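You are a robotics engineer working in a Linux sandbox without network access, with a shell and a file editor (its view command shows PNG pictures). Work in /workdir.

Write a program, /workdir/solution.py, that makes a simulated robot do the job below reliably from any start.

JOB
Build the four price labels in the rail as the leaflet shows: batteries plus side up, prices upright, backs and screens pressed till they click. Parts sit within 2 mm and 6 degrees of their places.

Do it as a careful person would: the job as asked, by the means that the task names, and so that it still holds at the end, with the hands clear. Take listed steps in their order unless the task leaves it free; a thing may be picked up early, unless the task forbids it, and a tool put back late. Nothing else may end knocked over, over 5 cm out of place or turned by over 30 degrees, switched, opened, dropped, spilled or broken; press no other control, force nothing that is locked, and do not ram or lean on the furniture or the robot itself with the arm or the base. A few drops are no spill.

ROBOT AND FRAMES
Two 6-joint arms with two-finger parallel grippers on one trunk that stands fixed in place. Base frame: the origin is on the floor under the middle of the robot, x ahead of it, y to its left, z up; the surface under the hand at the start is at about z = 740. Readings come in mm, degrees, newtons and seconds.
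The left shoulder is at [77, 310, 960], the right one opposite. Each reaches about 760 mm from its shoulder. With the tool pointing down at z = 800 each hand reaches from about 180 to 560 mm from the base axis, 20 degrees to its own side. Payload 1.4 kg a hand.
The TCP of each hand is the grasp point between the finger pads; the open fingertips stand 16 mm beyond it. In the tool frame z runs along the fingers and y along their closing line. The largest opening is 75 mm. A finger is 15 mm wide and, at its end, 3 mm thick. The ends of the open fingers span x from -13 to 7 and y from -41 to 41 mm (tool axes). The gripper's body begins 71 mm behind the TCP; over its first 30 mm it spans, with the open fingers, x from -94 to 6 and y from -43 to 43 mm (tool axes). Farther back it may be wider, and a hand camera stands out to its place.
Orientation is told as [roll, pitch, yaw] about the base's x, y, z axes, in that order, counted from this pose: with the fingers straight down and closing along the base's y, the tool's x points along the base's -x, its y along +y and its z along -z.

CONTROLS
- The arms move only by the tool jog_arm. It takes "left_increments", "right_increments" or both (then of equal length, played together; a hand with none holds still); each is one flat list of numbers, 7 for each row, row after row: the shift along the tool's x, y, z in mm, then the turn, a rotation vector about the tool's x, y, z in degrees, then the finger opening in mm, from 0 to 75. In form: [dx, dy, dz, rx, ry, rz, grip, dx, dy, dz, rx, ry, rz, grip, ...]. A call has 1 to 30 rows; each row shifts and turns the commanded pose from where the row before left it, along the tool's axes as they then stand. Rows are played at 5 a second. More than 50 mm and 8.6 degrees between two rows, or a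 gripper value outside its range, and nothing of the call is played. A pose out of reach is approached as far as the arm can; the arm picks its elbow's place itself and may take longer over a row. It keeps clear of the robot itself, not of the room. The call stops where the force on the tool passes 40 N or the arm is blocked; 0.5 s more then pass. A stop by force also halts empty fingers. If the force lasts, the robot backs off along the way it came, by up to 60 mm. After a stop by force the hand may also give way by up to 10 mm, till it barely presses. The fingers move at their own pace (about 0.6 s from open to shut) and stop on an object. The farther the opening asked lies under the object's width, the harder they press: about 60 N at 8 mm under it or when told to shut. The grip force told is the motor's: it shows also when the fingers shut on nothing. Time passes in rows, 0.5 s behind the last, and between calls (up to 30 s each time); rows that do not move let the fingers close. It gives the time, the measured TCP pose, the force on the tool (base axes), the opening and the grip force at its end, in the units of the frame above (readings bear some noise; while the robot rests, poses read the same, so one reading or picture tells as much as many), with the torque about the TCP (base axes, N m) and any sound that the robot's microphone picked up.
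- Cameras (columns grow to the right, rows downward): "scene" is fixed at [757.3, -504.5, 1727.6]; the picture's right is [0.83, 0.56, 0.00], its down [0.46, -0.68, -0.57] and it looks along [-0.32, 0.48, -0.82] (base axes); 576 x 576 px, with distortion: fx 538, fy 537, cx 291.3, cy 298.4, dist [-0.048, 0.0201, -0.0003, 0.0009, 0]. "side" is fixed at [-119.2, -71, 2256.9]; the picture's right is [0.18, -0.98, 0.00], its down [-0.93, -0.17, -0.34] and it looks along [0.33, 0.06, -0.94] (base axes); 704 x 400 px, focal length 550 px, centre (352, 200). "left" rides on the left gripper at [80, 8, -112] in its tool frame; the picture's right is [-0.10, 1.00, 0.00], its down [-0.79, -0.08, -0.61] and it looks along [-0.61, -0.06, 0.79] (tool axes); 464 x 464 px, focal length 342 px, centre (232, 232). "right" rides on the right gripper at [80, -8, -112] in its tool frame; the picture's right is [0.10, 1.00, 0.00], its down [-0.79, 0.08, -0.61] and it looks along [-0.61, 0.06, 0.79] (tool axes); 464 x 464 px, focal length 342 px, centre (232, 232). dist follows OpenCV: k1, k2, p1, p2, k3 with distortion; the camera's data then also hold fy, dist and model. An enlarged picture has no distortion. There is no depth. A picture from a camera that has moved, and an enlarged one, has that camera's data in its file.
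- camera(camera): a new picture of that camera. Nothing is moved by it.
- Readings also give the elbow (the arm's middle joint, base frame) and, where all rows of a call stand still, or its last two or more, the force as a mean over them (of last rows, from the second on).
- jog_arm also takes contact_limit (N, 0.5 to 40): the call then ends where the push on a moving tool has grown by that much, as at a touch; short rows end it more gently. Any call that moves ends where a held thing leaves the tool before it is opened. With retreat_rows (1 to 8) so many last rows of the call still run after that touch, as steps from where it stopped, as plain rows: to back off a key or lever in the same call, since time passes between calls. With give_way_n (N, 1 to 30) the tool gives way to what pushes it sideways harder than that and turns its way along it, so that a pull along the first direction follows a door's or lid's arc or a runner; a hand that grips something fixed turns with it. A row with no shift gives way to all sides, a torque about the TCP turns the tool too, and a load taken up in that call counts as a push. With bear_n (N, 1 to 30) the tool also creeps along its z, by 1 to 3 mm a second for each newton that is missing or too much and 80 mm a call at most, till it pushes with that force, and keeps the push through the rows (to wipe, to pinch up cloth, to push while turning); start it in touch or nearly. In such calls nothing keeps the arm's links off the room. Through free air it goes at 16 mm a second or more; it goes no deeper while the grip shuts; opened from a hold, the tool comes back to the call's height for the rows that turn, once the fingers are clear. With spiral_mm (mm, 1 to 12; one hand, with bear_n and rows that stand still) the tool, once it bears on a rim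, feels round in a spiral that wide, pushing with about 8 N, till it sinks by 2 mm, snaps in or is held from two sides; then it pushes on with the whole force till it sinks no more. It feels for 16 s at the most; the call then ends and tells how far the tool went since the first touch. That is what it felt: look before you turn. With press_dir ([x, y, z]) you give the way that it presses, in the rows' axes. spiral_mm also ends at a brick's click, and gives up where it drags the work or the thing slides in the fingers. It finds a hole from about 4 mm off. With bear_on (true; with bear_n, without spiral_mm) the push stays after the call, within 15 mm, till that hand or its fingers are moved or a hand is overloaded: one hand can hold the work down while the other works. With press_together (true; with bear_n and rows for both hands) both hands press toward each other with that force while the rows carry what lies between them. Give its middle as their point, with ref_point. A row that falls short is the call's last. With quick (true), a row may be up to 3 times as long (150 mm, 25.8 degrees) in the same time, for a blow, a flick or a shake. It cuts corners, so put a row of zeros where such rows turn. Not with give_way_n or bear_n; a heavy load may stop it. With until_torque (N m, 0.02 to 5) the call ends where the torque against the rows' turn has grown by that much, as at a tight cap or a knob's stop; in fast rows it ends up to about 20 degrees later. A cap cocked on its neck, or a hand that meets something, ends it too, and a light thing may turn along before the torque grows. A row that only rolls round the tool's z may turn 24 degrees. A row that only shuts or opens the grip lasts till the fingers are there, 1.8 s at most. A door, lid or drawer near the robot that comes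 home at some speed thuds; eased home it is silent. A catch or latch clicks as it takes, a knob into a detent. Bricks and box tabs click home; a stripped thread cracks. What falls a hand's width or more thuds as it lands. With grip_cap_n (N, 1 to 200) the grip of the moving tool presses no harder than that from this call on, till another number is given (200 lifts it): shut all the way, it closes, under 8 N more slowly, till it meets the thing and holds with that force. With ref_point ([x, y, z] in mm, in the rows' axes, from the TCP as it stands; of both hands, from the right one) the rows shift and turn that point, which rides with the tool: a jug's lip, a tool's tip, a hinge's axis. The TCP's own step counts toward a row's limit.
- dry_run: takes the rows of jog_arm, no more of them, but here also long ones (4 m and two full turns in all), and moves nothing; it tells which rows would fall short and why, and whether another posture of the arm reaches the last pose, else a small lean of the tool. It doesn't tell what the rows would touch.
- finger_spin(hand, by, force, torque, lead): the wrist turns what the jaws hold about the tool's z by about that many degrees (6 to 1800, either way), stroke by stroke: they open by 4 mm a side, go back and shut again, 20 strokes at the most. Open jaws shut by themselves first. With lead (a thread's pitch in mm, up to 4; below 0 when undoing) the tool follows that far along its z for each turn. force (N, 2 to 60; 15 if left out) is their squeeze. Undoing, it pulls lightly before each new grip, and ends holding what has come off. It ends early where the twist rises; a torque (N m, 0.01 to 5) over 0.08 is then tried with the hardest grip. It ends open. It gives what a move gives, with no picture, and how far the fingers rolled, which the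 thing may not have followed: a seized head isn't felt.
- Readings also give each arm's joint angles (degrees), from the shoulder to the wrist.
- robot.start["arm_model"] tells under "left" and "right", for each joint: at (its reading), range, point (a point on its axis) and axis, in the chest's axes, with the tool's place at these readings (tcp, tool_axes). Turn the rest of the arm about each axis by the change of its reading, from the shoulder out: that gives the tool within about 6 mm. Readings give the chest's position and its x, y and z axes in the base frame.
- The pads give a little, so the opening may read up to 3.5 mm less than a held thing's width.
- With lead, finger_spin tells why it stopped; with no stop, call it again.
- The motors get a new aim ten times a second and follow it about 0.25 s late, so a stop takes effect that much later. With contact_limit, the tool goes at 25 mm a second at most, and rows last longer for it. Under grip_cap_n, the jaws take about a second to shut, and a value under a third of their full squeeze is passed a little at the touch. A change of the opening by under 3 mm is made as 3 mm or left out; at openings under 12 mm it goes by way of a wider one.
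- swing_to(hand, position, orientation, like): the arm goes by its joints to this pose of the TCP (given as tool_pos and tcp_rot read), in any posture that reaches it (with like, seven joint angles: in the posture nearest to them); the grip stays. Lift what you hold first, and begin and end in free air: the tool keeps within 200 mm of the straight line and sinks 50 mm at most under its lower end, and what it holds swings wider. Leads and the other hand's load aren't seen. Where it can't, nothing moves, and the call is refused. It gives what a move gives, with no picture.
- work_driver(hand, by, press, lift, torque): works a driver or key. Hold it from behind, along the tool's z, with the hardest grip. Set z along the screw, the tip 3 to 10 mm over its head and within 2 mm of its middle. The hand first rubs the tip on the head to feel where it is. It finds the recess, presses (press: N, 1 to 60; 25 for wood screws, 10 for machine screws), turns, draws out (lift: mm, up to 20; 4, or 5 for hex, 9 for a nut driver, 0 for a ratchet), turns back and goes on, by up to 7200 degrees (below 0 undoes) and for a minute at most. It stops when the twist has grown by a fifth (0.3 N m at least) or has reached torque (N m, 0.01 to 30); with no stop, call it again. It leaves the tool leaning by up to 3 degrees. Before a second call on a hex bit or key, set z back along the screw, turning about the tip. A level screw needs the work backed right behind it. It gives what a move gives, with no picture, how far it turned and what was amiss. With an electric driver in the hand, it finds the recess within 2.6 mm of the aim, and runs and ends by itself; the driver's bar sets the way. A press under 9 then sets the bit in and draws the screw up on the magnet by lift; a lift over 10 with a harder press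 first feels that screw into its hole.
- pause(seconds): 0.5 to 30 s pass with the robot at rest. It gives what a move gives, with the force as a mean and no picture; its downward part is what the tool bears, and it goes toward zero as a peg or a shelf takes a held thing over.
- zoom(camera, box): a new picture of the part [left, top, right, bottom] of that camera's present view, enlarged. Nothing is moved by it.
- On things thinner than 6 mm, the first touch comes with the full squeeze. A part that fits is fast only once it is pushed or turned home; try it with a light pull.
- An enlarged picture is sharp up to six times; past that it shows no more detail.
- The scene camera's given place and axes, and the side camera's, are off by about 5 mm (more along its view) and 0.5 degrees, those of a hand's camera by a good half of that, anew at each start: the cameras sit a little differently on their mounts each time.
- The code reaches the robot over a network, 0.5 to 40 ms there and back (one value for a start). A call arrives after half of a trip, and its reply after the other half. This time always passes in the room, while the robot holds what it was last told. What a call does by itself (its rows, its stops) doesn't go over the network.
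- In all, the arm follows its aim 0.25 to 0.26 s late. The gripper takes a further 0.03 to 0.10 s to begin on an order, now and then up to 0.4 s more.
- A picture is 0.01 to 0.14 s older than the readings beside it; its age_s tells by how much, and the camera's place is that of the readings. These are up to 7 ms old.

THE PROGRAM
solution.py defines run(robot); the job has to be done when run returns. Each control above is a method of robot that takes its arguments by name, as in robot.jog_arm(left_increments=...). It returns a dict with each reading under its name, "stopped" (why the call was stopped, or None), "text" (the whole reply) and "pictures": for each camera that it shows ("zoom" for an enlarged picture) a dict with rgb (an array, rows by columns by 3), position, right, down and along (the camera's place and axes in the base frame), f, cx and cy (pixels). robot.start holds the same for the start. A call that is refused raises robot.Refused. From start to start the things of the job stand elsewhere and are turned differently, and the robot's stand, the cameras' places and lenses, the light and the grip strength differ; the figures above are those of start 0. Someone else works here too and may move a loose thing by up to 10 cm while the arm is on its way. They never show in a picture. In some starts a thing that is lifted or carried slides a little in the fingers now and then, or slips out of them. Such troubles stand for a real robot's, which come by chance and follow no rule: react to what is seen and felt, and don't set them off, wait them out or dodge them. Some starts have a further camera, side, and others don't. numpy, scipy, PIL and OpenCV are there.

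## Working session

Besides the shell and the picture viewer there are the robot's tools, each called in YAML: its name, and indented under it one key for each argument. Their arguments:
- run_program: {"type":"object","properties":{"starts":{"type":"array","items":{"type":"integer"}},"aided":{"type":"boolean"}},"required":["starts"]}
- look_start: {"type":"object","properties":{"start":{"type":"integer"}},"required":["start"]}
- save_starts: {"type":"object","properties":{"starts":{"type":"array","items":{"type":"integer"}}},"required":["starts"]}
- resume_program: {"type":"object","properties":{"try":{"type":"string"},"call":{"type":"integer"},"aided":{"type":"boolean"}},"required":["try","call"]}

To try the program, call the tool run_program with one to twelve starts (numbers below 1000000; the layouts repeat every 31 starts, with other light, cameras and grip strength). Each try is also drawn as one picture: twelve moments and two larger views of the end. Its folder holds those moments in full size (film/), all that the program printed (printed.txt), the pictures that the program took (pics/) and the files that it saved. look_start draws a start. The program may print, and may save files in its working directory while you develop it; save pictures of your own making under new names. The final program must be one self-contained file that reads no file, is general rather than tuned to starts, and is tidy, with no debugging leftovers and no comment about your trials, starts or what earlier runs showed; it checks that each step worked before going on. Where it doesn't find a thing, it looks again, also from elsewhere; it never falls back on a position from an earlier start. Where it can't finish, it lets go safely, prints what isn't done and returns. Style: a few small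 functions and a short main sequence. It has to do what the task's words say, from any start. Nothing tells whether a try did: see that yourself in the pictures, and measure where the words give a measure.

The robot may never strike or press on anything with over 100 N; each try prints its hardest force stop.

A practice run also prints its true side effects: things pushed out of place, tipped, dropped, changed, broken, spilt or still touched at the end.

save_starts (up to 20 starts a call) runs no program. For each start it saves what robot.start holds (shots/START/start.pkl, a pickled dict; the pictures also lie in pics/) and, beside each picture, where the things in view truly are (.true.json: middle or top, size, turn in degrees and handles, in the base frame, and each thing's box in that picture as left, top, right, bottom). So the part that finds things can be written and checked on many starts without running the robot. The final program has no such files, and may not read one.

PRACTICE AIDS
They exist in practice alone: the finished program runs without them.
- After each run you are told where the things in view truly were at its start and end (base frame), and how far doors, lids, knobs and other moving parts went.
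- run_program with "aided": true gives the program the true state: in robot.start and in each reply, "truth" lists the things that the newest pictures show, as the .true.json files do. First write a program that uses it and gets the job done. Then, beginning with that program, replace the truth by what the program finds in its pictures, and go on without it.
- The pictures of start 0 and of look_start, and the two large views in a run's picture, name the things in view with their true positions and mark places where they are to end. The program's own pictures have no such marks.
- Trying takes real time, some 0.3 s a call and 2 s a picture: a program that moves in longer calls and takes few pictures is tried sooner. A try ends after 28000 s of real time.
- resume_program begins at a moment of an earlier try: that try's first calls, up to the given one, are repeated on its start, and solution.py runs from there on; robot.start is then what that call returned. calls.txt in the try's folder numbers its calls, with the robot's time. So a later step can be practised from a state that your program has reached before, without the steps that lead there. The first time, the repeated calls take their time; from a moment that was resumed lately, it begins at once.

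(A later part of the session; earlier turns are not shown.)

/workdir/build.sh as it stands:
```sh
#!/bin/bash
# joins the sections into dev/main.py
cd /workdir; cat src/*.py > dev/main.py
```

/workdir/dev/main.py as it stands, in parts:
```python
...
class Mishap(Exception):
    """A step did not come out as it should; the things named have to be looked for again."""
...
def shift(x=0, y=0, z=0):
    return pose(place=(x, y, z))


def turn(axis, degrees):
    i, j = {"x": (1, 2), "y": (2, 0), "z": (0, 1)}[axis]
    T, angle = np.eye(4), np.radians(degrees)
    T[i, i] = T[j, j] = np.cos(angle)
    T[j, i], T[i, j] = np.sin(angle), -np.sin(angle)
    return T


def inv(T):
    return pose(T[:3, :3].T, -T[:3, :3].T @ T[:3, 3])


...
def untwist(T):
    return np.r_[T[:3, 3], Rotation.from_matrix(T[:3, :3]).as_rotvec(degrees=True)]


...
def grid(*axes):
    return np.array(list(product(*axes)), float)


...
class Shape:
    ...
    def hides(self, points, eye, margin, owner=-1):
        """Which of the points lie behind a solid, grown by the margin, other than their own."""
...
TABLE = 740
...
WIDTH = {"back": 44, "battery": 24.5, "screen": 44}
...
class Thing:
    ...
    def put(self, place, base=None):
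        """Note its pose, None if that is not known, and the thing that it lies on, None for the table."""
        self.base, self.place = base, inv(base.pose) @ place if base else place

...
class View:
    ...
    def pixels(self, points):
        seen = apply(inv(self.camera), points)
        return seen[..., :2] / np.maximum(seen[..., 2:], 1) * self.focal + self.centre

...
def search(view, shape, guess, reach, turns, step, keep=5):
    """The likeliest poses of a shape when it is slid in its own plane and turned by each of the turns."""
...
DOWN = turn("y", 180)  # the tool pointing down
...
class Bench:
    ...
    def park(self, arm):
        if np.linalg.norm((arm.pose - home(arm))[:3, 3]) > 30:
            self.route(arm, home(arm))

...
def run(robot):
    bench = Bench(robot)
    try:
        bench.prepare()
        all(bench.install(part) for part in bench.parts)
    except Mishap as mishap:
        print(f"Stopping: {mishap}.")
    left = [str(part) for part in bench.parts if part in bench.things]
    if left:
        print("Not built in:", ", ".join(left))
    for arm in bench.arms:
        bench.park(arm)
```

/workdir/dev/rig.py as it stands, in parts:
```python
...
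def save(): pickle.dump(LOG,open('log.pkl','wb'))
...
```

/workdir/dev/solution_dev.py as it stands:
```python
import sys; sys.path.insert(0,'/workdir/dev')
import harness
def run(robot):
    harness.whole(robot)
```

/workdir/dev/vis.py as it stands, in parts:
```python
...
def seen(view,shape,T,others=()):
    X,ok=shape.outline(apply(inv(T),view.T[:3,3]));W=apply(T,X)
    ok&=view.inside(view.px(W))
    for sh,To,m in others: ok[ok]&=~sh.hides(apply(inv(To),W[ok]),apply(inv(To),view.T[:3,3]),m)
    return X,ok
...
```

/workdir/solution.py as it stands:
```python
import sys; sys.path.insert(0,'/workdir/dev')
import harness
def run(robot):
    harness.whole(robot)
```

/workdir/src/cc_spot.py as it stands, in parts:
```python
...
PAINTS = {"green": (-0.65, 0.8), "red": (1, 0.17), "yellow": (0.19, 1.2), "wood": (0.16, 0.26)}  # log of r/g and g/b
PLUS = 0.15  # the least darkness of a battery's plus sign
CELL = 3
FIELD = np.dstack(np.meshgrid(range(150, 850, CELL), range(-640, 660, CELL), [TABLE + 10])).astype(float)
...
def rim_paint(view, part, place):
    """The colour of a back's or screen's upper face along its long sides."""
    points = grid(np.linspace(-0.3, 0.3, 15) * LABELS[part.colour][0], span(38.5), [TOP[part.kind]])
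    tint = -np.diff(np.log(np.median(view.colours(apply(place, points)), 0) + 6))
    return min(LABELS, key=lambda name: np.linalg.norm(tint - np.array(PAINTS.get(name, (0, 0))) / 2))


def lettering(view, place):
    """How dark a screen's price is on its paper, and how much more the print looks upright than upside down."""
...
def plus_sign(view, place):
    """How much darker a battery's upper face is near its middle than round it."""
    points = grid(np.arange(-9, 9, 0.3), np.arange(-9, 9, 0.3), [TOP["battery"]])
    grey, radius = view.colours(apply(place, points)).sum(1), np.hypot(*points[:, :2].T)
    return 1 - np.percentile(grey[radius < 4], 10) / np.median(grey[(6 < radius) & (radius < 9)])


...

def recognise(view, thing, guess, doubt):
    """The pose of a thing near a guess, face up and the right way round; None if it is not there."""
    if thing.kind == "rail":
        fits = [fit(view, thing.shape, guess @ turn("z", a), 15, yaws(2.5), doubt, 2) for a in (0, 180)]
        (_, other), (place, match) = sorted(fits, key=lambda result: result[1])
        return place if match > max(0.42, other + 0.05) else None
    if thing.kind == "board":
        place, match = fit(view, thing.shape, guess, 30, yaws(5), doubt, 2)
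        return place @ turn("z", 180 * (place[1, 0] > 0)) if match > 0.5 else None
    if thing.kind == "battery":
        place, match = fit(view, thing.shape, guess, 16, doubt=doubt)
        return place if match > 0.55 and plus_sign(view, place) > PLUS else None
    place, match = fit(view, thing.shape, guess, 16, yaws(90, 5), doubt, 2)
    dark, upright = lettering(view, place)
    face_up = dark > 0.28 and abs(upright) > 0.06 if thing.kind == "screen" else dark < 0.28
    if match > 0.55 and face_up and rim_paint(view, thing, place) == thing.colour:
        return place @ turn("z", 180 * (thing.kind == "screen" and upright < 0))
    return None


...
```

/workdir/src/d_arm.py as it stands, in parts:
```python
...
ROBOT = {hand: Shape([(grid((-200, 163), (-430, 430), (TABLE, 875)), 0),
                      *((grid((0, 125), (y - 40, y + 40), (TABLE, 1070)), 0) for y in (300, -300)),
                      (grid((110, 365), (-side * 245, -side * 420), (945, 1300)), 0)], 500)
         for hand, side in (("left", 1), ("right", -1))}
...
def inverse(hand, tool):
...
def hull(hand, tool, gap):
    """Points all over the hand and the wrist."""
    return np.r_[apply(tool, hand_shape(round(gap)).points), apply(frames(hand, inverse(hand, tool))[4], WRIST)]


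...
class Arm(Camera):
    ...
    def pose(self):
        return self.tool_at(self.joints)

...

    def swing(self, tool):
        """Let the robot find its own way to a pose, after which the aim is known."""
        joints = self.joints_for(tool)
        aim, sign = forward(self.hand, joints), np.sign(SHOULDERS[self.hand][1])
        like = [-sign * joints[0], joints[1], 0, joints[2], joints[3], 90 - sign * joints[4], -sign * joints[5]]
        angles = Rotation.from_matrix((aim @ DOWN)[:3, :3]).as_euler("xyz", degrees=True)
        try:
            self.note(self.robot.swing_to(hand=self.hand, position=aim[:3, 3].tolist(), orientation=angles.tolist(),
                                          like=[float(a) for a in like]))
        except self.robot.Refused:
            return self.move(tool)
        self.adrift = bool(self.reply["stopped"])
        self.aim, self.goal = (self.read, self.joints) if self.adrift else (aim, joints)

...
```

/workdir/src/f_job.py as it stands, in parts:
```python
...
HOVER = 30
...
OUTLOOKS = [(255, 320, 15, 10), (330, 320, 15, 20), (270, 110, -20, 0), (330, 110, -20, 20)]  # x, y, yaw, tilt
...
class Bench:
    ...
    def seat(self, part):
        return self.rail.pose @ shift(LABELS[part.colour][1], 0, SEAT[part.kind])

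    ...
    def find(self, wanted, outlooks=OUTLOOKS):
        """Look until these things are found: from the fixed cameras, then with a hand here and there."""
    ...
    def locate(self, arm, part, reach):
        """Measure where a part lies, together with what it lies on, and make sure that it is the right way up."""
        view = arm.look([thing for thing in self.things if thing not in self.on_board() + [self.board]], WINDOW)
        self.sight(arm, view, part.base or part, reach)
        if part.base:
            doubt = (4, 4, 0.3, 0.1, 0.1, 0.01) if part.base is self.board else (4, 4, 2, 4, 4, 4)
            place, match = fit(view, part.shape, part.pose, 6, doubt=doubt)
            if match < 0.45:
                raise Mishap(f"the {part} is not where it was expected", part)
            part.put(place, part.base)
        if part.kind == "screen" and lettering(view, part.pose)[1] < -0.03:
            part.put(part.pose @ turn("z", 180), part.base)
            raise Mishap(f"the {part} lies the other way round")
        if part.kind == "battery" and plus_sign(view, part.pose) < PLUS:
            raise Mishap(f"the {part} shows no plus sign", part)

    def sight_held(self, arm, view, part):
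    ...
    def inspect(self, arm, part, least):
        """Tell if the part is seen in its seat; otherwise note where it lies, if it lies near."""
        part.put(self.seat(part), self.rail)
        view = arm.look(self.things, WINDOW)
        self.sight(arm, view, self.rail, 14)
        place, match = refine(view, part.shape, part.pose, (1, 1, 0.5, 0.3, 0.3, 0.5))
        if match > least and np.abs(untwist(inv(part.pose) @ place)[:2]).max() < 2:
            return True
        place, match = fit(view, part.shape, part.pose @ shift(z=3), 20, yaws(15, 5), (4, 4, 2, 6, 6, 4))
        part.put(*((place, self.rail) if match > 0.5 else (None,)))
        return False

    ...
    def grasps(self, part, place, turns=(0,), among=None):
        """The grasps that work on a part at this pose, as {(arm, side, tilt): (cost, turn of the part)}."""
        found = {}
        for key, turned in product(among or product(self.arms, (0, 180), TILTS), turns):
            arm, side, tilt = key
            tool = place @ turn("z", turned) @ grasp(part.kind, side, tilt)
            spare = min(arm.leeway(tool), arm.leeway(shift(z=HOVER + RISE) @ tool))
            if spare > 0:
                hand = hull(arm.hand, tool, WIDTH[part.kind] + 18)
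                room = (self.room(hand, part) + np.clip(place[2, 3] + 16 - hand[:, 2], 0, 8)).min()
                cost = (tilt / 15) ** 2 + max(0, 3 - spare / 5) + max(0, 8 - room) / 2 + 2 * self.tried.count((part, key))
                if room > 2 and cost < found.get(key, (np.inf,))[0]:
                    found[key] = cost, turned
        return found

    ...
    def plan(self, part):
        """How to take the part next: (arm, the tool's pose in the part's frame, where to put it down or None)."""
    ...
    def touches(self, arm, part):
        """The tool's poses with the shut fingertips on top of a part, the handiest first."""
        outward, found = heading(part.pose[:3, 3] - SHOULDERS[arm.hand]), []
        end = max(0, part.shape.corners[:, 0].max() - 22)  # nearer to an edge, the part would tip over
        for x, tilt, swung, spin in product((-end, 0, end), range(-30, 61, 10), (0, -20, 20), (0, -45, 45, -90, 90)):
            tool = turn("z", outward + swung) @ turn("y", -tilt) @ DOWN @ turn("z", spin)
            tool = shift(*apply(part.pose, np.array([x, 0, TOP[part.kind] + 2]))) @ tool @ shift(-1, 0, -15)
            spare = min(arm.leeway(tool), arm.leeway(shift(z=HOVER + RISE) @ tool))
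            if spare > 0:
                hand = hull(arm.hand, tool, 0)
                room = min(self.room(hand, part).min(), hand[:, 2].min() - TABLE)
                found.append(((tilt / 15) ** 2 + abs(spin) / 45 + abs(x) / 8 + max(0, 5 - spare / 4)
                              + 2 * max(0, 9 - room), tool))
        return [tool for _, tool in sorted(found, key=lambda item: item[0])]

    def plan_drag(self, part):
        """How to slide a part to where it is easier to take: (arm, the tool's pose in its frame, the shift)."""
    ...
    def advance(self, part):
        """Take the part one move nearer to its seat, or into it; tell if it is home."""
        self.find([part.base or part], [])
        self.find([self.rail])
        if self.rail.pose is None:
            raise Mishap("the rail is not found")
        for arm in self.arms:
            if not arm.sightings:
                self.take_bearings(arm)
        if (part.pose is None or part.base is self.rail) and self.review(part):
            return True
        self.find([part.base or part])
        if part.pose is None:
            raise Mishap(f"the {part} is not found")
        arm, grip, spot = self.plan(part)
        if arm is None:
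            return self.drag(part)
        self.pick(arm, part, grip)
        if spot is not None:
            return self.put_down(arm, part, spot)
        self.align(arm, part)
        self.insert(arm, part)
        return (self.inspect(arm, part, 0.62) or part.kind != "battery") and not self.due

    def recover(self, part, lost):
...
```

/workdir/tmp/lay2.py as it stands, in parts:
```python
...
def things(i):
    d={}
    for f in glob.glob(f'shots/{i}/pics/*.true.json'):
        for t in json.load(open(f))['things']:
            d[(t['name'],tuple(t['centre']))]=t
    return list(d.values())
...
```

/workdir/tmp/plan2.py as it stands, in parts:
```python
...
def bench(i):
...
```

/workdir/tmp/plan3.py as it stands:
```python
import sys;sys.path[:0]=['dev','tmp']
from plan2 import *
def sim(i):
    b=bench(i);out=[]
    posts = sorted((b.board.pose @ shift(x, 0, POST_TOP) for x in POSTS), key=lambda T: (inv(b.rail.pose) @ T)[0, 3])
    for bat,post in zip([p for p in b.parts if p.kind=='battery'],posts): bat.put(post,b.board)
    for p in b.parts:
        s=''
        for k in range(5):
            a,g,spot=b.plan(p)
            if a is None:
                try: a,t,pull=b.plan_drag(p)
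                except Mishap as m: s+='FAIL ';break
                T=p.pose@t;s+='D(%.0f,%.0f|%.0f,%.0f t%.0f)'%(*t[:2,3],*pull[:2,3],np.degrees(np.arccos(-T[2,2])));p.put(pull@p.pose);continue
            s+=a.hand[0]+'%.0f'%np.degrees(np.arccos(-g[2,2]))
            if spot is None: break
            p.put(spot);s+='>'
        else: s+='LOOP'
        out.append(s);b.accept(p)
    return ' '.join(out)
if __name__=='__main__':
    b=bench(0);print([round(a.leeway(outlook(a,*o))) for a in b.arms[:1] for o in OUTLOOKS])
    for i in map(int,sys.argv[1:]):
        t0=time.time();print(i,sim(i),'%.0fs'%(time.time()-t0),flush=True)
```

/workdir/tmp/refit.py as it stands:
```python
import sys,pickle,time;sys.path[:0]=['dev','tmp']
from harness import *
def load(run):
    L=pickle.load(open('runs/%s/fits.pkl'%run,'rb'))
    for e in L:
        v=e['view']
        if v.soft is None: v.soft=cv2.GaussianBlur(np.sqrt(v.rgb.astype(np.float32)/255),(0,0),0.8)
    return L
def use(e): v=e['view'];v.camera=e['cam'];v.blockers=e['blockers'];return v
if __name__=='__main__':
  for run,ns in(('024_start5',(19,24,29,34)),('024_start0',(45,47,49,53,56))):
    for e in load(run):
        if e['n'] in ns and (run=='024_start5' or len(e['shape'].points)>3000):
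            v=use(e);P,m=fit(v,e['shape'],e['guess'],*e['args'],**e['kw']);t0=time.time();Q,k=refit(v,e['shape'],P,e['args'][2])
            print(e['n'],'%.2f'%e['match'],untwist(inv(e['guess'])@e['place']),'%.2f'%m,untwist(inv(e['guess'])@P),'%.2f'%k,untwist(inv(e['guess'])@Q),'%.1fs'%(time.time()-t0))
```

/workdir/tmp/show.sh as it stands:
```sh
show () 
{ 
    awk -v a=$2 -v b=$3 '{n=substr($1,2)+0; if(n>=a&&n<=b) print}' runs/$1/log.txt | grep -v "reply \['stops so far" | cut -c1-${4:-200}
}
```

View /workdir/tmp/m.png

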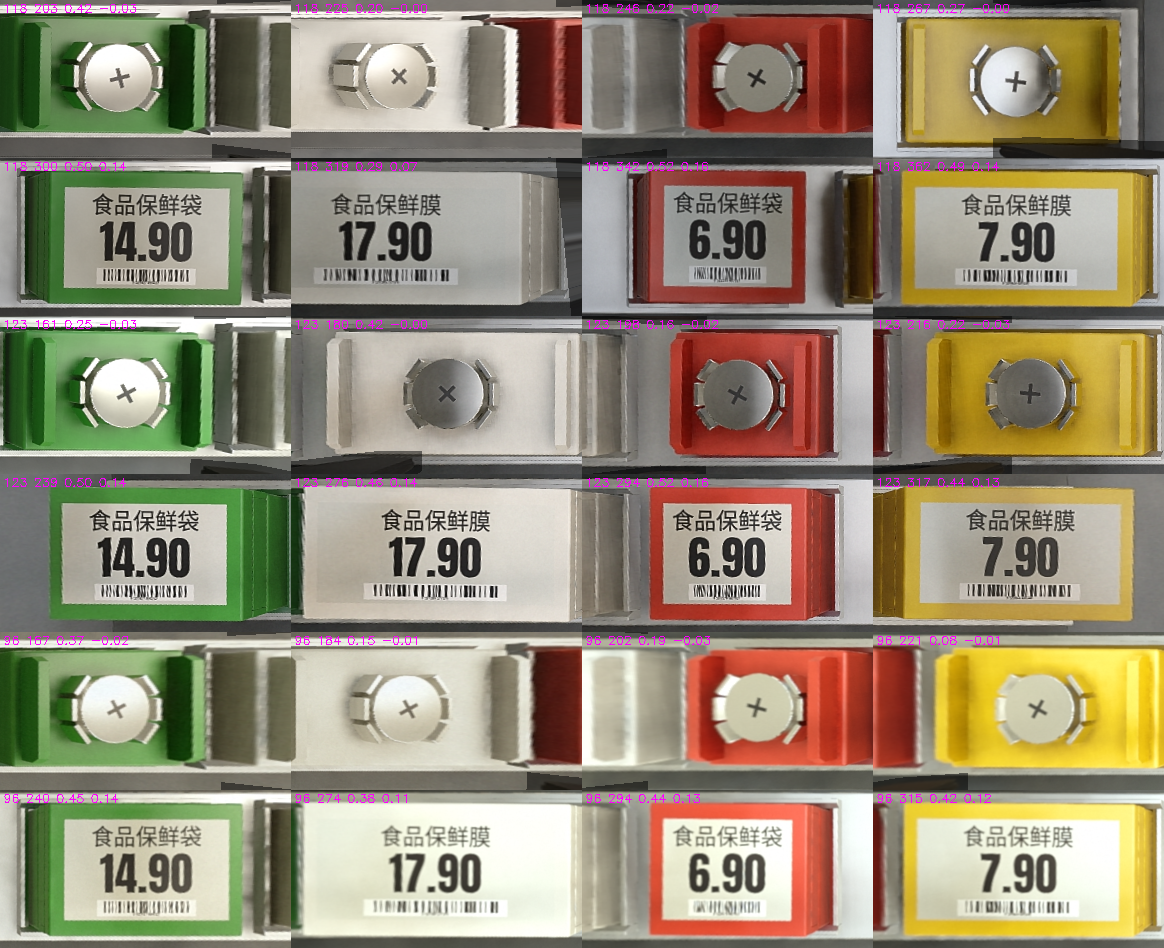

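```bash
cd /workdir && source tmp/show.sh; show 033_start118 303 322 220; show 031_start99 50 62; python tmp/ov.py 033_start118 3 450 314 316 319 2>&1 | tail -1
```

```text
[303 648] am [ 0.3 0.8 -0.8 -0.1 0.1 -0.1]
[304 648] sight white label's screen 0.97 [ 8.2 -1.1 0.1 -0.4 -0.2 0.2] err [ 0.6 -0.3 0.2 1.9 1.4 3.3 7.7 -1.3 -1.3]
[305 652] am [-0.2 -0.3 0.1 0.1 0.1 -0. ]
[306 653] grip 43.3
[307 653] held 0.95 [ 5.6 -0.1 18.8 31.3 -0.4 177. ] over seat [529.8 24.7 -29.7 0.3 -0.1 -17.8] true [527. 25. -31. -18. 0.]
[309 660] am [ 1.1 1.3 1.5 -0.4 -0.1 0.1]
[310 660] held same [ 5.6 -0.1 18.8 31.3 -0.4 177. ] over seat [ 0.5 -1.7 19.3 -0.4 0.1 0. ] true [ 0. -4. 19. 0. 1.]
[310 660] sight rail 0.61 [-0.3 3.2 -0.1 0.4 -0.1 0.1] err [ 0.7 -0.2 0.2 1.8 1.5 3.4 6.7 -2.2 -1. ]
[311 665] am [-0.2 0. 0.4 -0.2 -0. -0.1]
[312 665] held same [ 5.6 -0.1 18.8 31.3 -0.4 177. ] over seat [-0.3 -0. 9.6 -0.1 0. 0.2] true [-2. 1. 9. 0. 1.]
[312 665] sight rail 0.62 [ 0.6 -0.6 -0.1 -0.2 0.3 0.1] err [ 0.6 -0.1 0.1 1.7 1.5 3.3 6.2 -1.5 -0.4]
[313 668] push 3 off [-0.2 0.1 -0.7 -0.1 -0.1 0.5] F [2.7, 1.8, 7.2]
[314 669] reply ['heard: snap']
[314 669] push 10 off [ 1.2 0.9 1.5 -0.1 -0. 0.5] F [4.9, 4.7, 14.5]
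[315 670] push 0 off [ 0.3 0.3 -0.2 0.1 -0.2 0.5] F [-5.6, -3.3, 3.3]
[319 673] sight rail 0.57>0.68 [16.4 -0.3 3.4 -0.1 -0.4 0.1] err [ 0.5 0.1 0.2 1.4 1.6 3.2 5.3 -0.5 0.6]
[319 673] inspect False due 0 0.61 [ 0. -0.4 0.1 -0. 0. -0.3] true [0. 0. 0. 0. 0.]
[319 673] PLAN red label's screen [300. -65.7 740. 98.1] true [([299.0, -67.0, 746.0], 98.0, 0)] ('right', 'tilt 10', None)
[321 681] am [ 1.9 1.6 -0.4 0.5 -0.3 0.1]
[322 681] sight red label's screen 0.95 [-1.8 4.3 0.6 0.5 0.1 0.2] err [ 0.5 -0. 0. 1.6 1.6 3.2 5.2 0.1 -0.9]
[50 93] held same [ 3. 0. 25. 15.6 0.1 179.2] over seat [ 1.4 -0.3 10. 0.2 -0. -0. ] true [ 1.9 0.8 7. -180. 2. ]
[50 93] sight rail 0.72 [-0.2 -0.3 -0.4 0. 0. -0.1] err [ 0.1 0.4 0.2 1.2 1.8 1.1 14.3 10.9 1.2]
[51 96] am [-0.3 -0.9 0.1 -0.1 0. 0.1]
[52 96] held same [ 3. 0. 25. 15.6 0.1 179.2] over seat [-0.3 0.9 10. -0.2 -0. -0.1] true [ -0.2 1.8 7. 179. 2. ]
[52 96] sight rail 0.74 [-0.1 0.1 0.6 0. 0. 0.1] err [ 0.1 0.4 0.3 1.2 1.8 1.2 14. 10.7 0.7]
[53 98] push 3 off [-0.9 -0.5 -1.6 -0.2 0.2 0.3] F [-3.1, 4.2, 6.4]
[54 99] push 10 off [-0.8 -1.8 -0.2 -0.1 0.1 0.4] F [3.5, -4.7, 16.0]
[55 100] push 16 off [-0.3 -2.4 1.4 0.3 0. 0.4] F [0.6, -0.6, 19.4]
[56 102] reply ['heard: snap']
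[56 102] push 22 off [ 1.8 -4.5 4.9 0.9 0.2 0.3] F [0.5, 0.2, 24.2]
[57 103] push 0 off [ 0.6 0.1 -0.6 0.1 0. 0.1] F [-7.4, 12.2, 3.3]
[60 106] sight rail 0.65 [ 1. -1.1 2.5 0. 0. 0.3] err [ 0.1 0.4 0.3 1.1 1.9 1.2 13.2 10.6 0.4]
[60 106] inspect False due 0 0.62 [ 0.3 -0.2 -0.2 0.1 -0. -0.1] true [ 0.9 0.8 0. 179. 0. ]
[60 106] PLAN white label's back [ 592.6 561.5 740. -162.5] true [([582.0, 545.0, 751.0], -163.0, 0)] ('left', 'tilt 30', None)
[62 114] am [ 0.1 -0.3 -0.5 -0. 0.1 -0. ]
IndexError: list index out of range
```

```bash
cd /workdir && python tmp/ov.py 033_start118 3 500 310 312 319 && cp tmp/m.png tmp/m1.png && python tmp/ov.py 031_start99 3 500 50 52 60 && python -c "
from PIL import Image;import numpy as np
Image.fromarray(np.vstack([np.array(Image.open(f)) for f in ('tmp/m1.png','tmp/m.png')])).save('tmp/m.png')"
```

```text
(no output)
```

View /workdir/tmp/m.png

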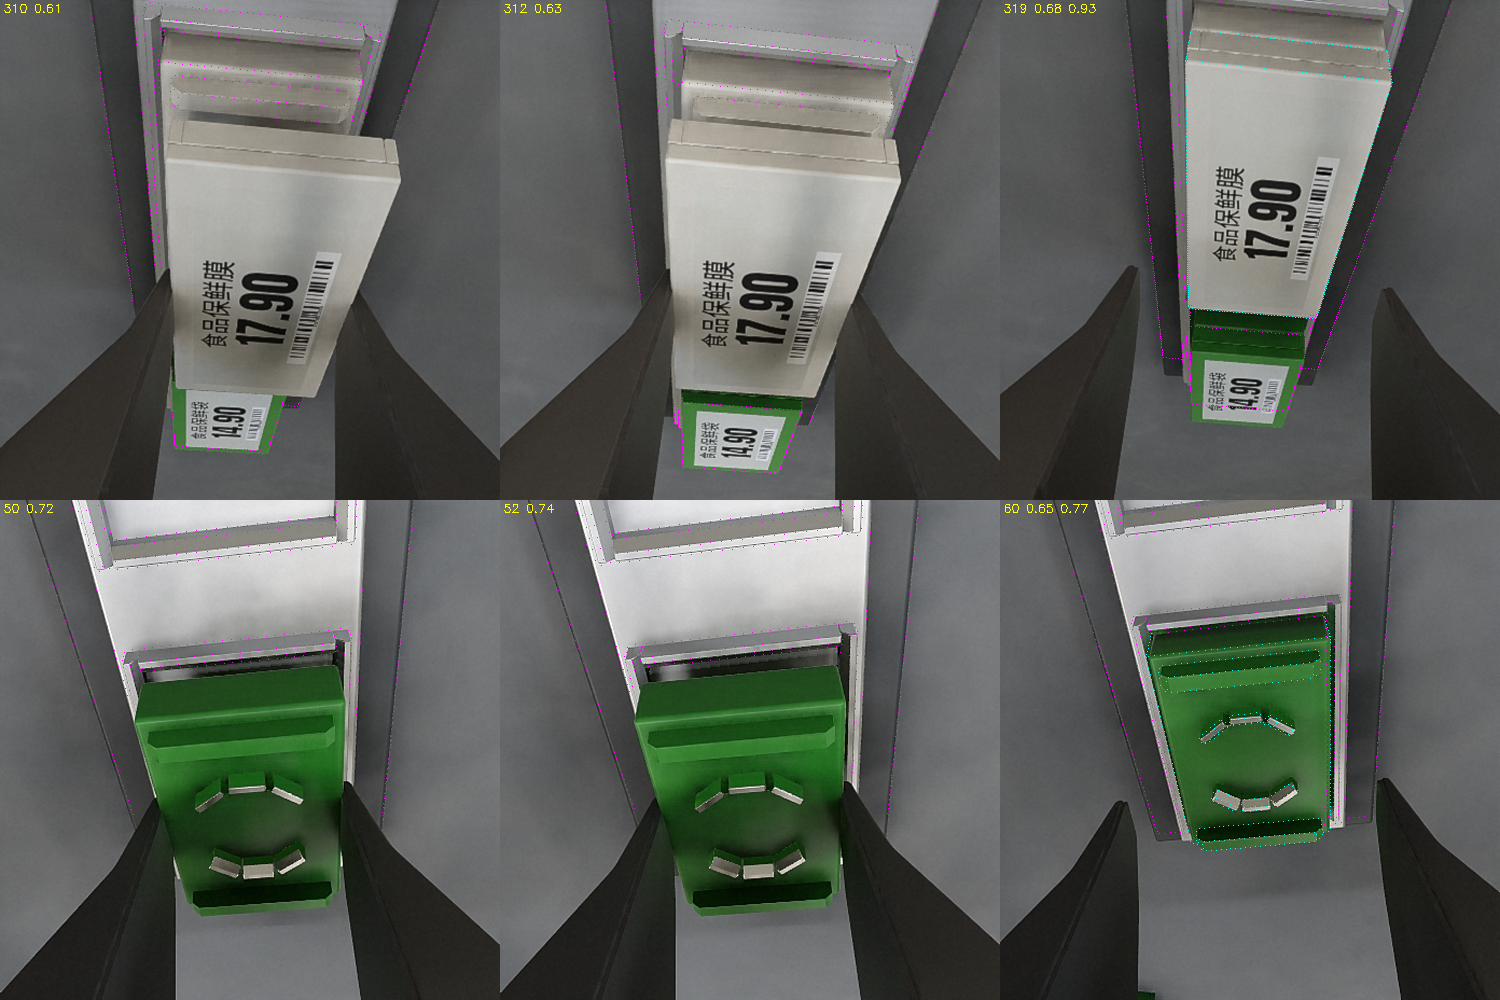

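```bash
cd /workdir && source tmp/show.sh; show 033_start130 222 258 200 | cut -c1-190; cat > tmp/deck.py <<'EOF'
import sys;sys.path[:0]=['dev','tmp']
from refit import *
from PIL import Image
L=load('033_start130');ims=[]
e=[e for e in L if e['n']==254][0];v=use(e);im=v.rgb.copy();print(v.camera[:3,3])
for x,z,c in((163,875,(255,0,0)),(150,875,(0,255,0)),(163,850,(0,0,255))):
    for u in v.pixels(grid([x],range(-430,0,2),[z])):
        if 0<=u[0]<im.shape[1] and 0<=u[1]<im.shape[0]: cv2.circle(im,(int(u[0]),int(u[1])),1,c,-1)
sc=np.array(Image.open('runs/033_start130/pics/'+sorted(f for f in __import__('os').listdir('runs/033_start130/pics') if f.endswith('scene.png'))[-1]).convert('RGB'))
Image.fromarray(np.hstack([cv2.resize(im,(576,576)),sc])).save('tmp/m.png')
EOF
python tmp/deck.py
```

```text
[223 434] sight rail 0.68 [ 0.8 -0.6 1.8 0.4 -0. 0.1] err [ 0.1 0.3 0.2 1.9 1.1 1.2 4.3 -4.5 1.1]
[223 434] inspect True due 0 0.69 [-0.1 0.3 0.1 -0. 0. -0. ] true [ 0.1 -1. 0. -153. 0. ]
[223 434] PLAN green label's screen [ 264.4 -277.7 739.9 69.2] true [([269.0, -268.0, 746.0], 69.0, 0)] ('right', 'tilt 0', None)
[226 449] am [ 1.7 0.9 0.1 0. -0.1 0.2]
[227 449] !! Mishap: the green label's screen is not where it was expected.
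[227 449] scan scene ["green label's screen"]
[228 449] scan side ["green label's screen"]
[229 449] review green label's screen
[231 456] am [-0.4 -0.1 1.2 0.1 -0.1 0.1]
[232 456] sight rail 0.68 [-1.1 1. -0.1 0.2 0.3 -0. ] err [ 0.3 0. 0.1 -0.4 0.2 -0.2 -4.7 -10.6 -0.4]
[232 456] inspect True due 1 0.47 [ 0.3 -0.6 -0.3 -0. 0. -0. ] true [-193.5 181.1 -31. -19. 0. ]
[233 460] am [-0.1 -0.5 1.7 -0.2 0.2 -0.1]
[234 462] push 10 off [-3.1 1.4 6.5 -0.5 -0.8 0.4] F [0.0, 0.9, 10.2]
[235 463] push 16 off [-3.5 2. 7.5 -0.5 -0.8 0.4] F [-2.0, -0.7, 15.9]
[236 464] push 22 off [-4. 2.3 8.4 -0.6 -0.8 0.4] F [0.6, 1.3, 22.5]
[237 465] push 28 off [-4.1 2.8 9. -0.7 -0.8 0.4] F [-0.8, -0.5, 27.8]
[238 466] push 34 off [-2.9 5.3 14.3 -1.3 -0.3 0.3] F [-0.9, 0.8, 30.8]
[239 468] push 0 off [-1.3 1.5 5.4 -0.4 -0.4 0.5] F [-1.5, 0.1, 3.0]
[241 470] PLAN green label's screen [370.7 -88.9 771. 87.7] true [([189.0, -268.0, 746.0], 69.0, 0)] ('right', 'tilt 10', None)
[243 474] am [-1.1 0.5 -2.3 0.2 0.1 -0.3]
[244 474] sight rail 0.60 [ 1.3 -1.2 -0.7 -0. -0. -0.2] err [ 0.3 0.1 0.1 -0.5 0.1 -0.3 -4.9 -10.9 0.3]
[244 474] on base green label's screen 0.83 [-6.4 1.1 -0.6 0. 2.4 0.4]
[245 479] am [ 1.1 -0.3 0.2 -0.1 0.2 0.3]
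[246 480] grip 23.0
[246 480] !! Mishap: the fingers missed the green label's screen.
[249 484] scan scene ["green label's screen"]
[251 484] found green label's screen 0.92 [ 182.3 -282.4 742.7 69.1] true [([189.0, -268.0, 746.0], 69.0, 0)]
[251 484] PLAN green label's screen [ 182.3 -282.4 740. 69.1] true [([189.0, -268.0, 746.0], 69.0, 0)] None
[251 484] drag right [ 2. -2.7 28.6] [ 8.4 13.7 149.1 27. 3.2 26. ] [140. 0. 0.]
[253 492] am [ 1.1 1.3 -0.3 -0.2 -0.2 -0.1]
[254 492] !! Mishap: the green label's screen is not where it was expected.
[254 492] scan scene ["green label's screen"]
[255 492] scan side ["green label's screen"]
[256 492] review green label's screen
[258 502] am [-0.8 -0.6 2.5 -0.1 -0.2 -0.2]
[ 121.4 -255.1  919.9]
```

View /workdir/tmp/m.png

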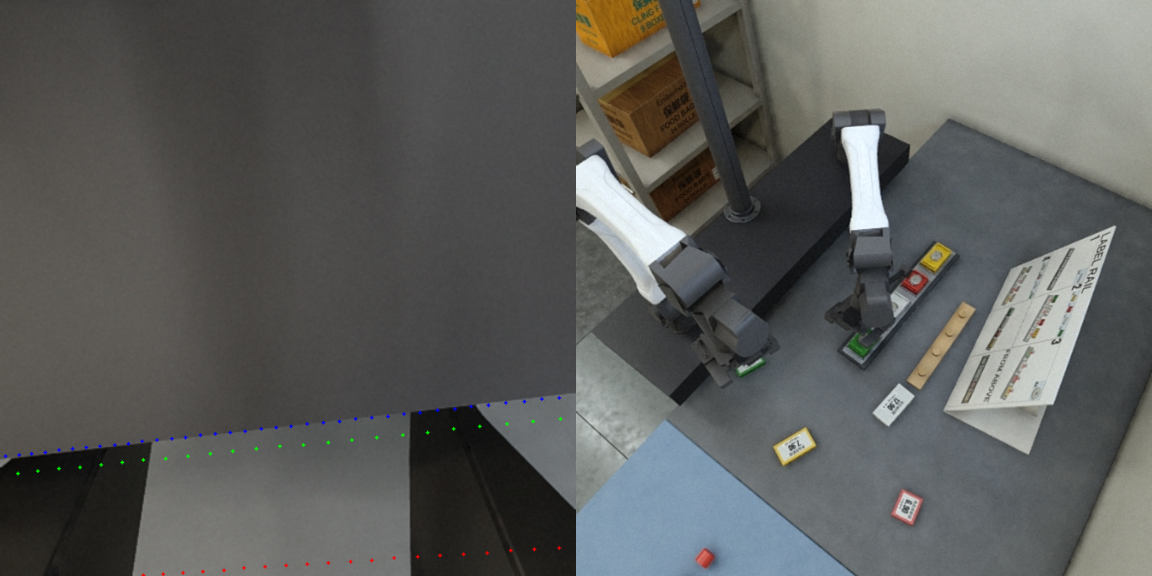

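```bash
cd /workdir && rm -rf tmp/src_033 && cp -r src tmp/src_033 && python - <<'EOF'
import re
def sub(f,a,b):
    s=open(f).read();assert s.count(a)==1,(f,a,s.count(a));open(f,'w').write(s.replace(a,b))
f='src/cc_spot.py'
sub(f,'''def recognise(view, thing, guess, doubt):''','''def resembles(view, part, place):
    """Whether there is at this pose what the part has on top: a plus sign, or its colour and a screen's print."""
    if part.kind == "battery":
        return plus_sign(view, place) > 0.15
    return rim_paint(view, part, place) == part.colour and (part.kind == "back" or abs(lettering(view, place)[1]) > 0.06)


def recognise(view, thing, guess, doubt):''')
sub(f,'''match > 0.55 and plus_sign(view, place) > PLUS else None''','''match > 0.55 and resembles(view, thing, place) else None''')
sub(f,'''    face_up = dark > 0.28 and abs(upright) > 0.06 if thing.kind == "screen" else dark < 0.28
    if match > 0.55 and face_up and rim_paint(view, thing, place) == thing.colour:
''','''    if match > 0.55 and resembles(view, thing, place) and (dark > 0.28) == (thing.kind == "screen"):
''')
sub(f,'''PLUS = 0.15  # the least darkness of a battery's plus sign
''','')
f='src/d_arm.py'
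sub(f,'''    def swing(self, tool):''','''    def sees(self, tool, point):
        """Whether the robot's deck leaves a point in view of the camera, with the hand at this pose."""
        return not ROBOT[self.hand].hides(point[None], (tool @ self.mount)[:3, 3], 0)[0]

    def swing(self, tool):''')
f='src/f_job.py'
sub(f,'''        if part.kind == "screen" and lettering(view, part.pose)[1] < -0.03:
            part.put(part.pose @ turn("z", 180), part.base)
            raise Mishap(f"the {part} lies the other way round")
        if part.kind == "battery" and plus_sign(view, part.pose) < PLUS:
            raise Mishap(f"the {part} shows no plus sign", part)
''','''        if not resembles(view, part, part.pose):
            raise Mishap(f"the {part} does not look as it should", part)
        if part.kind == "screen" and lettering(view, part.pose)[1] < 0:
            part.put(part.pose @ turn("z", 180), part.base)
            raise Mishap(f"the {part} lies the other way round")
''')
sub(f,'''        if match > least and np.abs(untwist(inv(part.pose) @ place)[:2]).max() < 2:
            return True
''','''        if match > least and np.abs((inv(part.pose) @ place)[:2, 3]).max() < 2 and resembles(view, part, place):
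            return True
''')
sub(f,'''if match > 0.5 else (None,)))''','''if match > 0.5 and resembles(view, part, place) else (None,)))''')
sub(f,'''            if spare > 0:
                hand = hull(arm.hand, tool, WIDTH[part.kind] + 18)''','''            if spare > 0 and arm.sees(shift(z=HOVER) @ tool, place[:3, 3]):
                hand = hull(arm.hand, tool, WIDTH[part.kind] + 18)''')
sub(f,'''            if spare > 0:
                hand = hull(arm.hand, tool, 0)''','''            if spare > 0 and arm.sees(shift(z=HOVER) @ tool, part.pose[:3, 3]):
                hand = hull(arm.hand, tool, 0)''')
sub(f,'''        self.find([part.base or part], [])
''','''        self.find([part.base or part], OUTLOOKS[:1])
''')
sub(f,'''        return (self.inspect(arm, part, 0.62) or part.kind != "battery") and not self.due
''','''        part.put(self.seat(part), self.rail)
        return (part.kind != "battery" or self.inspect(arm, part, 0.62)) and not self.due
''')
EOF
./build.sh
cat > tmp/near.py <<'EOF'
"""plans for a part that lies near the deck"""
import sys;sys.path[:0]=['dev','tmp']
from plan2 import *
b=bench(6);rng=np.random.default_rng(1)
for p in b.parts: p.put(None)
p=b.parts[8]
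for x in (170,185,200,215,230,250):
    out=[]
    for y in (-480,-400,-330,-270,-200,-120,-40,0):
        p.put(shift(x,y,TABLE)@turn('z',rng.uniform(0,360)));b.tried=[]
        a,g,spot=b.plan(p)
        if a: out.append(a.hand[0]+'%.0f'%np.degrees(np.arccos(-g[2,2]))+'>'*(spot is not None));continue
        try: a,t,pull=b.plan_drag(p);T=p.pose@t;out.append('D(t%.0f s%.0f)'%(np.degrees(np.arccos(-T[2,2])),inverse(a.hand,T)[5]))
        except Mishap as m: out.append('FAIL')
    print(x,out,flush=True)
EOF
time python tmp/near.py
```

```text
170 ['r10>', 'D(t30 s-9)', 'D(t30 s-6)', 'D(t30 s7)', 'FAIL', 'FAIL', 'FAIL', 'FAIL']
185 ['r10>', 'r20', 'D(t20 s-10)', 'r20>', 'D(t20 s11)', 'D(t20 s11)', 'D(t30 s53)', 'l20>']
200 ['r20', 'r20>', 'D(t20 s-11)', 'D(t20 s11)', 'D(t20 s12)', 'D(t20 s13)', 'r20>', 'r20']
215 ['r0', 'D(t20 s0)', 'r10>', 'D(t20 s0)', 'r10', 'r10', 'r10>', 'r10']
230 ['r0', 'r10', 'r10>', 'r10', 'r10', 'r10>', 'r10>', 'r10']
250 ['r0', 'r0', 'r10>', 'r0', 'r0', 'l10>', 'l10>', 'r0>']
real	0m26.284s
user	0m26.264s
sys	0m0.057s
```

```bash
cd /workdir && ls runs/033_start130 | grep -v state_; cat tmp/lay2.py | head -30; python - <<'EOF'
import sys,re,glob;sys.path[:0]=['dev','tmp']
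from lay2 import things
import numpy as np
xs=[]
for i in range(31):
    T=things(i);xs+=[(t['centre'][0],t['centre'][1],i,t['name']) for t in T if 'label' in t['name'] and 'rail' not in t['name']]
print(sorted(xs)[:8])
for f in sorted(glob.glob('runs/*/log.txt')):
    st=int(f.split('start')[1].split('/')[0]);D={t['name']:t for t in things(st%31)};seen=set()
    for l in open(f):
        m=re.search(r"PLAN (\w+) label's (back|screen) .*? true \[\(\[([-\d.]+), ([-\d.]+), ([-\d.]+)\], ([-\d.]+)",l)
        if m and (m[1],m[2]) not in seen:
            t=D.get(f'{m[1]} label {m[2]}')
            if not t: continue
            p=np.array([float(m[3]),float(m[4])]);d=p-t['centre'][:2]
            if np.linalg.norm(d)>15 and float(m[5])<755: seen.add((m[1],m[2]));print(f.split('/')[1],m[1],m[2],t['centre'][:2],'->',p,'%.0f'%np.linalg.norm(d),'turn %.0f'%(float(m[6])-t['yaw']))
EOF
```

```text
calls.txt
film
film.png
fits.pkl
log.txt
pics
printed.txt
solution.py
import json,pickle,glob,sys
import numpy as np
from PIL import Image, ImageDraw
def things(i):
    d={}
    for f in glob.glob(f'shots/{i}/pics/*.true.json'):
        for t in json.load(open(f))['things']:
            d[(t['name'],tuple(t['centre']))]=t
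    return list(d.values())
if __name__=='__main__':
  S=0.33
  W=Image.new('RGB',(int(1400*S)*4,int(900*S)*8),'white')
  D=ImageDraw.Draw(W)
  for i in range(32):
    s=pickle.load(open(f'shots/{i}/start.pkl','rb'))
    T=things(i)
    ox=(i%4)*int(1400*S);oy=(i//4)*int(900*S)
    P=lambda x,y:(ox+(700-y)*S,oy+(880-x)*S)
    D.rectangle([ox,oy,ox+1400*S,oy+900*S],outline='black')
    D.text((ox+3,oy+3),str(i),fill='black')
    for sy in (300,-300):
        x,y=P(60,sy);D.ellipse([x-4,y-4,x+4,y+4],fill='blue')
        D.arc([x-580*S,y-580*S,x+580*S,y+580*S],230,310,fill='lightblue')
    r=[t for t in T if t['name']=='label rail'][0]
    lf=[t for t in T if t['name']=='leaflet']
    print(i,len(T),list(s['pictures'])[3:],'rail',r['centre'],r['yaw'],'leaf',[(l['centre'],l['yaw']) for l in lf],s['pictures']['scene']['position'],s['pictures']['scene']['f'],[t['name'] for t in T if t['tilt']], {t['name'] for t in T if 'label' not in t['name'] and 'battery' not in t['name'] and 'leaflet'!=t['name']})
    for t in T:
        c=np.array(t['centre'][:2]);a=np.radians(t['yaw']);u=np.array([np.cos(a),np.sin(a)]);v=np.array([-u[1],u[0]])
        pts=[P(*(c+u*t['size'][0]/2*p+v*t['size'][1]/2*q)) for p,q in((1,1),(1,-1),(-1,-1),(-1,1))]
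        col=t['name'].split()[0]; col={'green':'green','red':'red','yellow':'orange','white':'gray'}.get(col,'black')
[(197.0, -284.0, 0, 'red label screen'), (210.0, 449.0, 7, 'red label back'), (212.0, 358.0, 6, 'red label back'), (219.0, 298.0, 13, 'yellow label back'), (228.0, -115.0, 14, 'red label screen'), (229.0, -307.0, 27, 'white label screen'), (229.0, -74.0, 28, 'white label screen'), (238.0, 345.0, 28, 'green label back')]
024_start0 white back [596.0, 484.0] -> [ 262. -140.] 708 turn 180
024_start0 green screen [590.0, -199.0] -> [291.  -5.] 356 turn 323
024_start24 green back [534.0, 376.0] -> [340.  -7.] 429 turn -15
024_start5 green back [558.0, 204.0] -> [623. 178.] 70 turn 0
024_start8 white back [724.0, 447.0] -> [630. 419.] 98 turn 0
027_start24 green back [534.0, 376.0] -> [347.   6.] 415 turn -14
027_start8 green back [479.0, 392.0] -> [567. 369.] 91 turn -1
027_start8 white back [724.0, 447.0] -> [608. 407.] 123 turn 0
027_start8 yellow back [370.0, 324.0] -> [311. -93.] 421 turn -65
030_start0 green screen [590.0, -199.0] -> [298. 115.] 429 turn 143
030_start0 red screen [197.0, -284.0] -> [ 318. -288.] 121 turn 2
030_start0 yellow screen [450.0, -437.0] -> [295.  -1.] 463 turn 0
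030_start24 green back [534.0, 376.0] -> [326.   8.] 423 turn 344
030_start24 green screen [258.0, -234.0] -> [286. -96.] 141 turn -8
030_start24 white screen [758.0, -382.0] -> [ 714. -374.] 45 turn -1
030_start5 yellow back [448.0, 181.0] -> [337.  -3.] 215 turn 325
030_start5 yellow screen [682.0, -490.0] -> [ 576. -439.] 118 turn -1
030_start8 white back [724.0, 447.0] -> [596. 401.] 136 turn 0
030_start8 yellow back [370.0, 324.0] -> [274. -81.] 416 turn -34
031_start107 red back [516.0, 133.0] -> [303.  -1.] 252 turn 0
031_start107 yellow back [254.0, 170.0] -> [283.  40.] 133 turn -35
031_start110 white back [346.0, 243.0] -> [333.  20.] 223 turn -60
031_start110 red back [637.0, 229.0] -> [332.  15.] 373 turn -324
031_start110 yellow back [572.0, 388.0] -> [332.  15.] 444 turn 22
031_start110 green screen [575.0, -423.0] -> [328.  20.] 507 turn 5
031_start111 red back [371.0, 266.0] -> [313.  63.] 211 turn 79
031_start111 green screen [556.0, -404.0] -> [332.   4.] 465 turn 21
031_start111 white screen [402.0, -330.0] -> [330.   2.] 340 turn 58
031_start111 yellow screen [715.0, -364.0] -> [ 595. -347.] 121 turn -1
031_start118 red back [296.0, 444.0] -> [335.  44.] 402 turn -64
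031_start120 white screen [229.0, -307.0] -> [ 293. -306.] 64 turn -2
031_start120 red screen [634.0, -274.0] -> [397.  32.] 387 turn 281
031_start122 green back [635.0, 394.0] -> [508. 407.] 128 turn 3
031_start122 red back [297.0, 176.0] -> [312. 106.] 72 turn 323
031_start122 green screen [348.0, -218.0] -> [332.   3.] 222 turn -36
031_start122 white screen [509.0, -258.0] -> [331.   6.] 318 turn -2
031_start96 white back [469.0, 416.0] -> [541. 454.] 81 turn 1
031_start96 red back [604.0, 360.0] -> [327.  10.] 446 turn -346
031_start96 yellow back [457.0, 243.0] -> [326.  33.] 248 turn 340
031_start96 green screen [305.0, -79.0] -> [326. 113.] 193 turn -98
031_start96 white screen [533.0, -347.0] -> [326.  56.] 453 turn 144
031_start99 red back [212.0, 358.0] -> [338. 334.] 128 turn 3
031_start99 white screen [511.0, -161.0] -> [ 325. -223.] 196 turn 215
031_start99 red screen [646.0, -316.0] -> [ 529. -312.] 117 turn 6
031_start99 yellow screen [395.0, -352.0] -> [265.  16.] 390 turn 22
032_start110 red back [637.0, 229.0] -> [333.  20.] 369 turn -324
032_start110 yellow back [572.0, 388.0] -> [331.  17.] 442 turn 23
032_start110 green screen [575.0, -423.0] -> [332.  20.] 505 turn 4
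032_start118 red back [296.0, 444.0] -> [335.  41.] 405 turn -63
032_start118 yellow back [724.0, 360.0] -> [592. 341.] 133 turn 2
032_start122 green back [635.0, 394.0] -> [505. 407.] 131 turn 3
032_start122 red back [297.0, 176.0] -> [312. 106.] 72 turn 323
032_start122 green screen [348.0, -218.0] -> [331.   3.] 222 turn -36
032_start122 white screen [509.0, -258.0] -> [332.   5.] 317 turn -2
032_start96 white back [469.0, 416.0] -> [523. 473.] 79 turn 2
032_start96 red back [604.0, 360.0] -> [324.  16.] 444 turn -345
032_start96 yellow back [457.0, 243.0] -> [324.  34.] 248 turn -20
033_start118 red back [296.0, 444.0] -> [335.  42.] 404 turn -64
033_start118 yellow back [724.0, 360.0] -> [692. 295.] 72 turn -1
033_start118 green screen [516.0, -386.0] -> [331.  39.] 464 turn -230
033_start123 red back [297.0, 288.0] -> [327. -23.] 312 turn -339
033_start123 white screen [629.0, -388.0] -> [ 307. -146.] 403 turn 94
033_start130 red back [212.0, 358.0] -> [339. 334.] 129 turn 3
033_start130 green screen [269.0, -268.0] -> [ 189. -268.] 80 turn 0
033_start96 red back [604.0, 360.0] -> [323.  16.] 444 turn 14
033_start96 yellow back [457.0, 243.0] -> [324.  35.] 247 turn 340
033_start96 white screen [533.0, -347.0] -> [325.  56.] 454 turn 144
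```

```bash
cd /workdir && python - <<'EOF'
def sub(f,a,b):
    s=open(f).read();assert s.count(a)==1,(f,a,s.count(a));open(f,'w').write(s.replace(a,b))
f='src/f_job.py'
sub(f,'''        for x, tilt, swung, spin in product((-end, 0, end), range(-30, 61, 10), (0, -20, 20), (0, -45, 45, -90, 90)):
            tool = turn("z", outward + swung) @ turn("y", -tilt) @ DOWN @ turn("z", spin)
''','''        for x, tilt, roll, spin in product((-end, 0, end), range(-40, 61, 10), (0, -15, 15, -30, 30), (0, -45, 45, -90, 90)):
            tool = turn("z", outward) @ turn("y", -tilt) @ turn("x", roll) @ DOWN @ turn("z", spin)
''')
sub(f,'''(tilt / 15) ** 2 + abs(spin) / 45''','''(tilt / 15) ** 2 + (roll / 15) ** 2 + abs(spin) / 45''')
EOF
./build.sh; sed -i 's/for x in (170,185,200,215,230,250)/for x in (155,170,185,200)/' tmp/near.py; time python tmp/near.py; sed -i 's/pull\[:2,3\]/pull[:2]/; s/p.put(pull@p.pose)/p.put(shift(*pull)@p.pose)/' tmp/plan3.py tmp/plan2.py; sed -i "s/    for bat,post in zip.*/    for bat,post in zip(b.on_board(),posts): bat.put(post,b.board)/" tmp/plan3.py
```

```text
155 ['D(t20 s0)', 'FAIL', 'FAIL', 'FAIL', 'FAIL', 'FAIL', 'FAIL', 'FAIL']
170 ['r20>', 'D(t25 s-27)', 'D(t41 s19)', 'D(t33 s-9)', 'D(t33 s31)', 'D(t31 s17)', 'FAIL', 'D(t30 s-23)']
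185 ['r10>', 'D(t18 s-26)', 'D(t25 s11)', 'D(t25 s-11)', 'D(t25 s28)', 'D(t25 s31)', 'D(t18 s31)', 'D(t18 s-32)']
200 ['r0', 'D(t20 s0)', 'r20>', 'D(t20 s0)', 'D(t20 s0)', 'r20', 'r20>', 'r20']
real	0m29.973s
user	0m29.844s
sys	0m0.083s
```

```bash
cd /workdir && python - <<'EOF'
def sub(f,a,b):
    s=open(f).read();assert s.count(a)==1,(f,a,s.count(a));open(f,'w').write(s.replace(a,b))
f='src/f_job.py'
sub(f,'''        print("Not built in:", ", ".join(left))
    for arm in bench.arms:
        bench.park(arm)
''','''        print("Not built in:", ", ".join(left))
    for arm in bench.arms:
        try:
            bench.park(arm)
        except Mishap as mishap:
            print(f"While parking: {mishap}.")
''')
EOF
./build.sh; cp dev/main.py solution.py; (python tmp/plan3.py $(seq 0 30) > tmp/plan3.out 2>&1 &) ; sleep 1; echo started
```

```text
started
```

run_program:
  starts: [130]

```text
start 130: the program ran to its end; ended at 611 s after 306 calls; force stops 0; side effects: none; picture: runs/034_start130/film.png
truly, at the start (base frame, mm): label rail middle [382.0, 69.0, 751.0], turned 88.0 degrees; coin battery middle [523.0, 116.0, 759.0], turned -90.0 degrees; coin battery middle [523.0, 56.0, 759.0], turned -90.0 degrees; coin battery middle [523.0, -4.0, 759.0], turned -90.0 degrees; coin battery middle [523.0, -64.0, 759.0], turned -90.0 degrees; green label back middle [380.0, 506.0, 751.0], turned -44.0 degrees; green label screen middle [269.0, -268.0, 746.0], turned 69.0 degrees; white label back middle [582.0, 545.0, 751.0], turned -163.0 degrees; white label screen middle [511.0, -161.0, 746.0], turned -96.0 degrees; red label back middle [212.0, 358.0, 751.0], turned -78.0 degrees; red label screen middle [646.0, -316.0,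 746.0], turned -81.0 degrees; yellow label back middle [517.0, 463.0, 751.0], turned -175.0 degrees; yellow label screen middle [395.0, -352.0, 746.0], turned -112.0 degrees; battery board middle [523.0, 26.0, 748.0], turned -90.0 degrees; leaflet middle [677.0, 111.0, 873.0], turned -83.0 degrees
truly, at the end (base frame, mm): label rail middle [382.0, 69.0, 751.0], turned 88.0 degrees; coin battery middle [389.0, 213.0, 774.0], turned -71.0 degrees; coin battery middle [384.0, 121.0, 774.0], turned -48.0 degrees; coin battery middle [381.0, 23.0, 774.0], turned -155.0 degrees; coin battery middle [376.0, -80.0, 774.0], turned -138.0 degrees; green label back middle [376.0, -80.0, 767.0], turned -93.0 degrees; green label screen middle [376.0, -80.0, 777.0], turned 87.0 degrees; white label back middle [380.0, 23.0, 767.0], turned 87.0 degrees; white label screen middle [380.0, 23.0, 777.0], turned 87.0 degrees; red label back middle [384.0, 121.0, 767.0], turned -93.0 degrees; red label screen middle [384.0, 121.0, 777.0], turned 87.0 degrees; yellow label back middle [388.0, 213.0, 767.0], turned 87.0 degrees; yellow label screen middle [388.0, 213.0, 777.0], turned 87.0 degrees; end cap middle [393.0, -607.0, 754.0], turned 0.0 degrees
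```

```bash
cd /workdir && cp solution.py tmp/solution_034.py && cp dev/solution_dev.py solution.py; cat tmp/plan3.out | cut -c1-200 | grep -c .; grep -E "FAIL|LOOP|Error" tmp/plan3.out
```

```text
32
```

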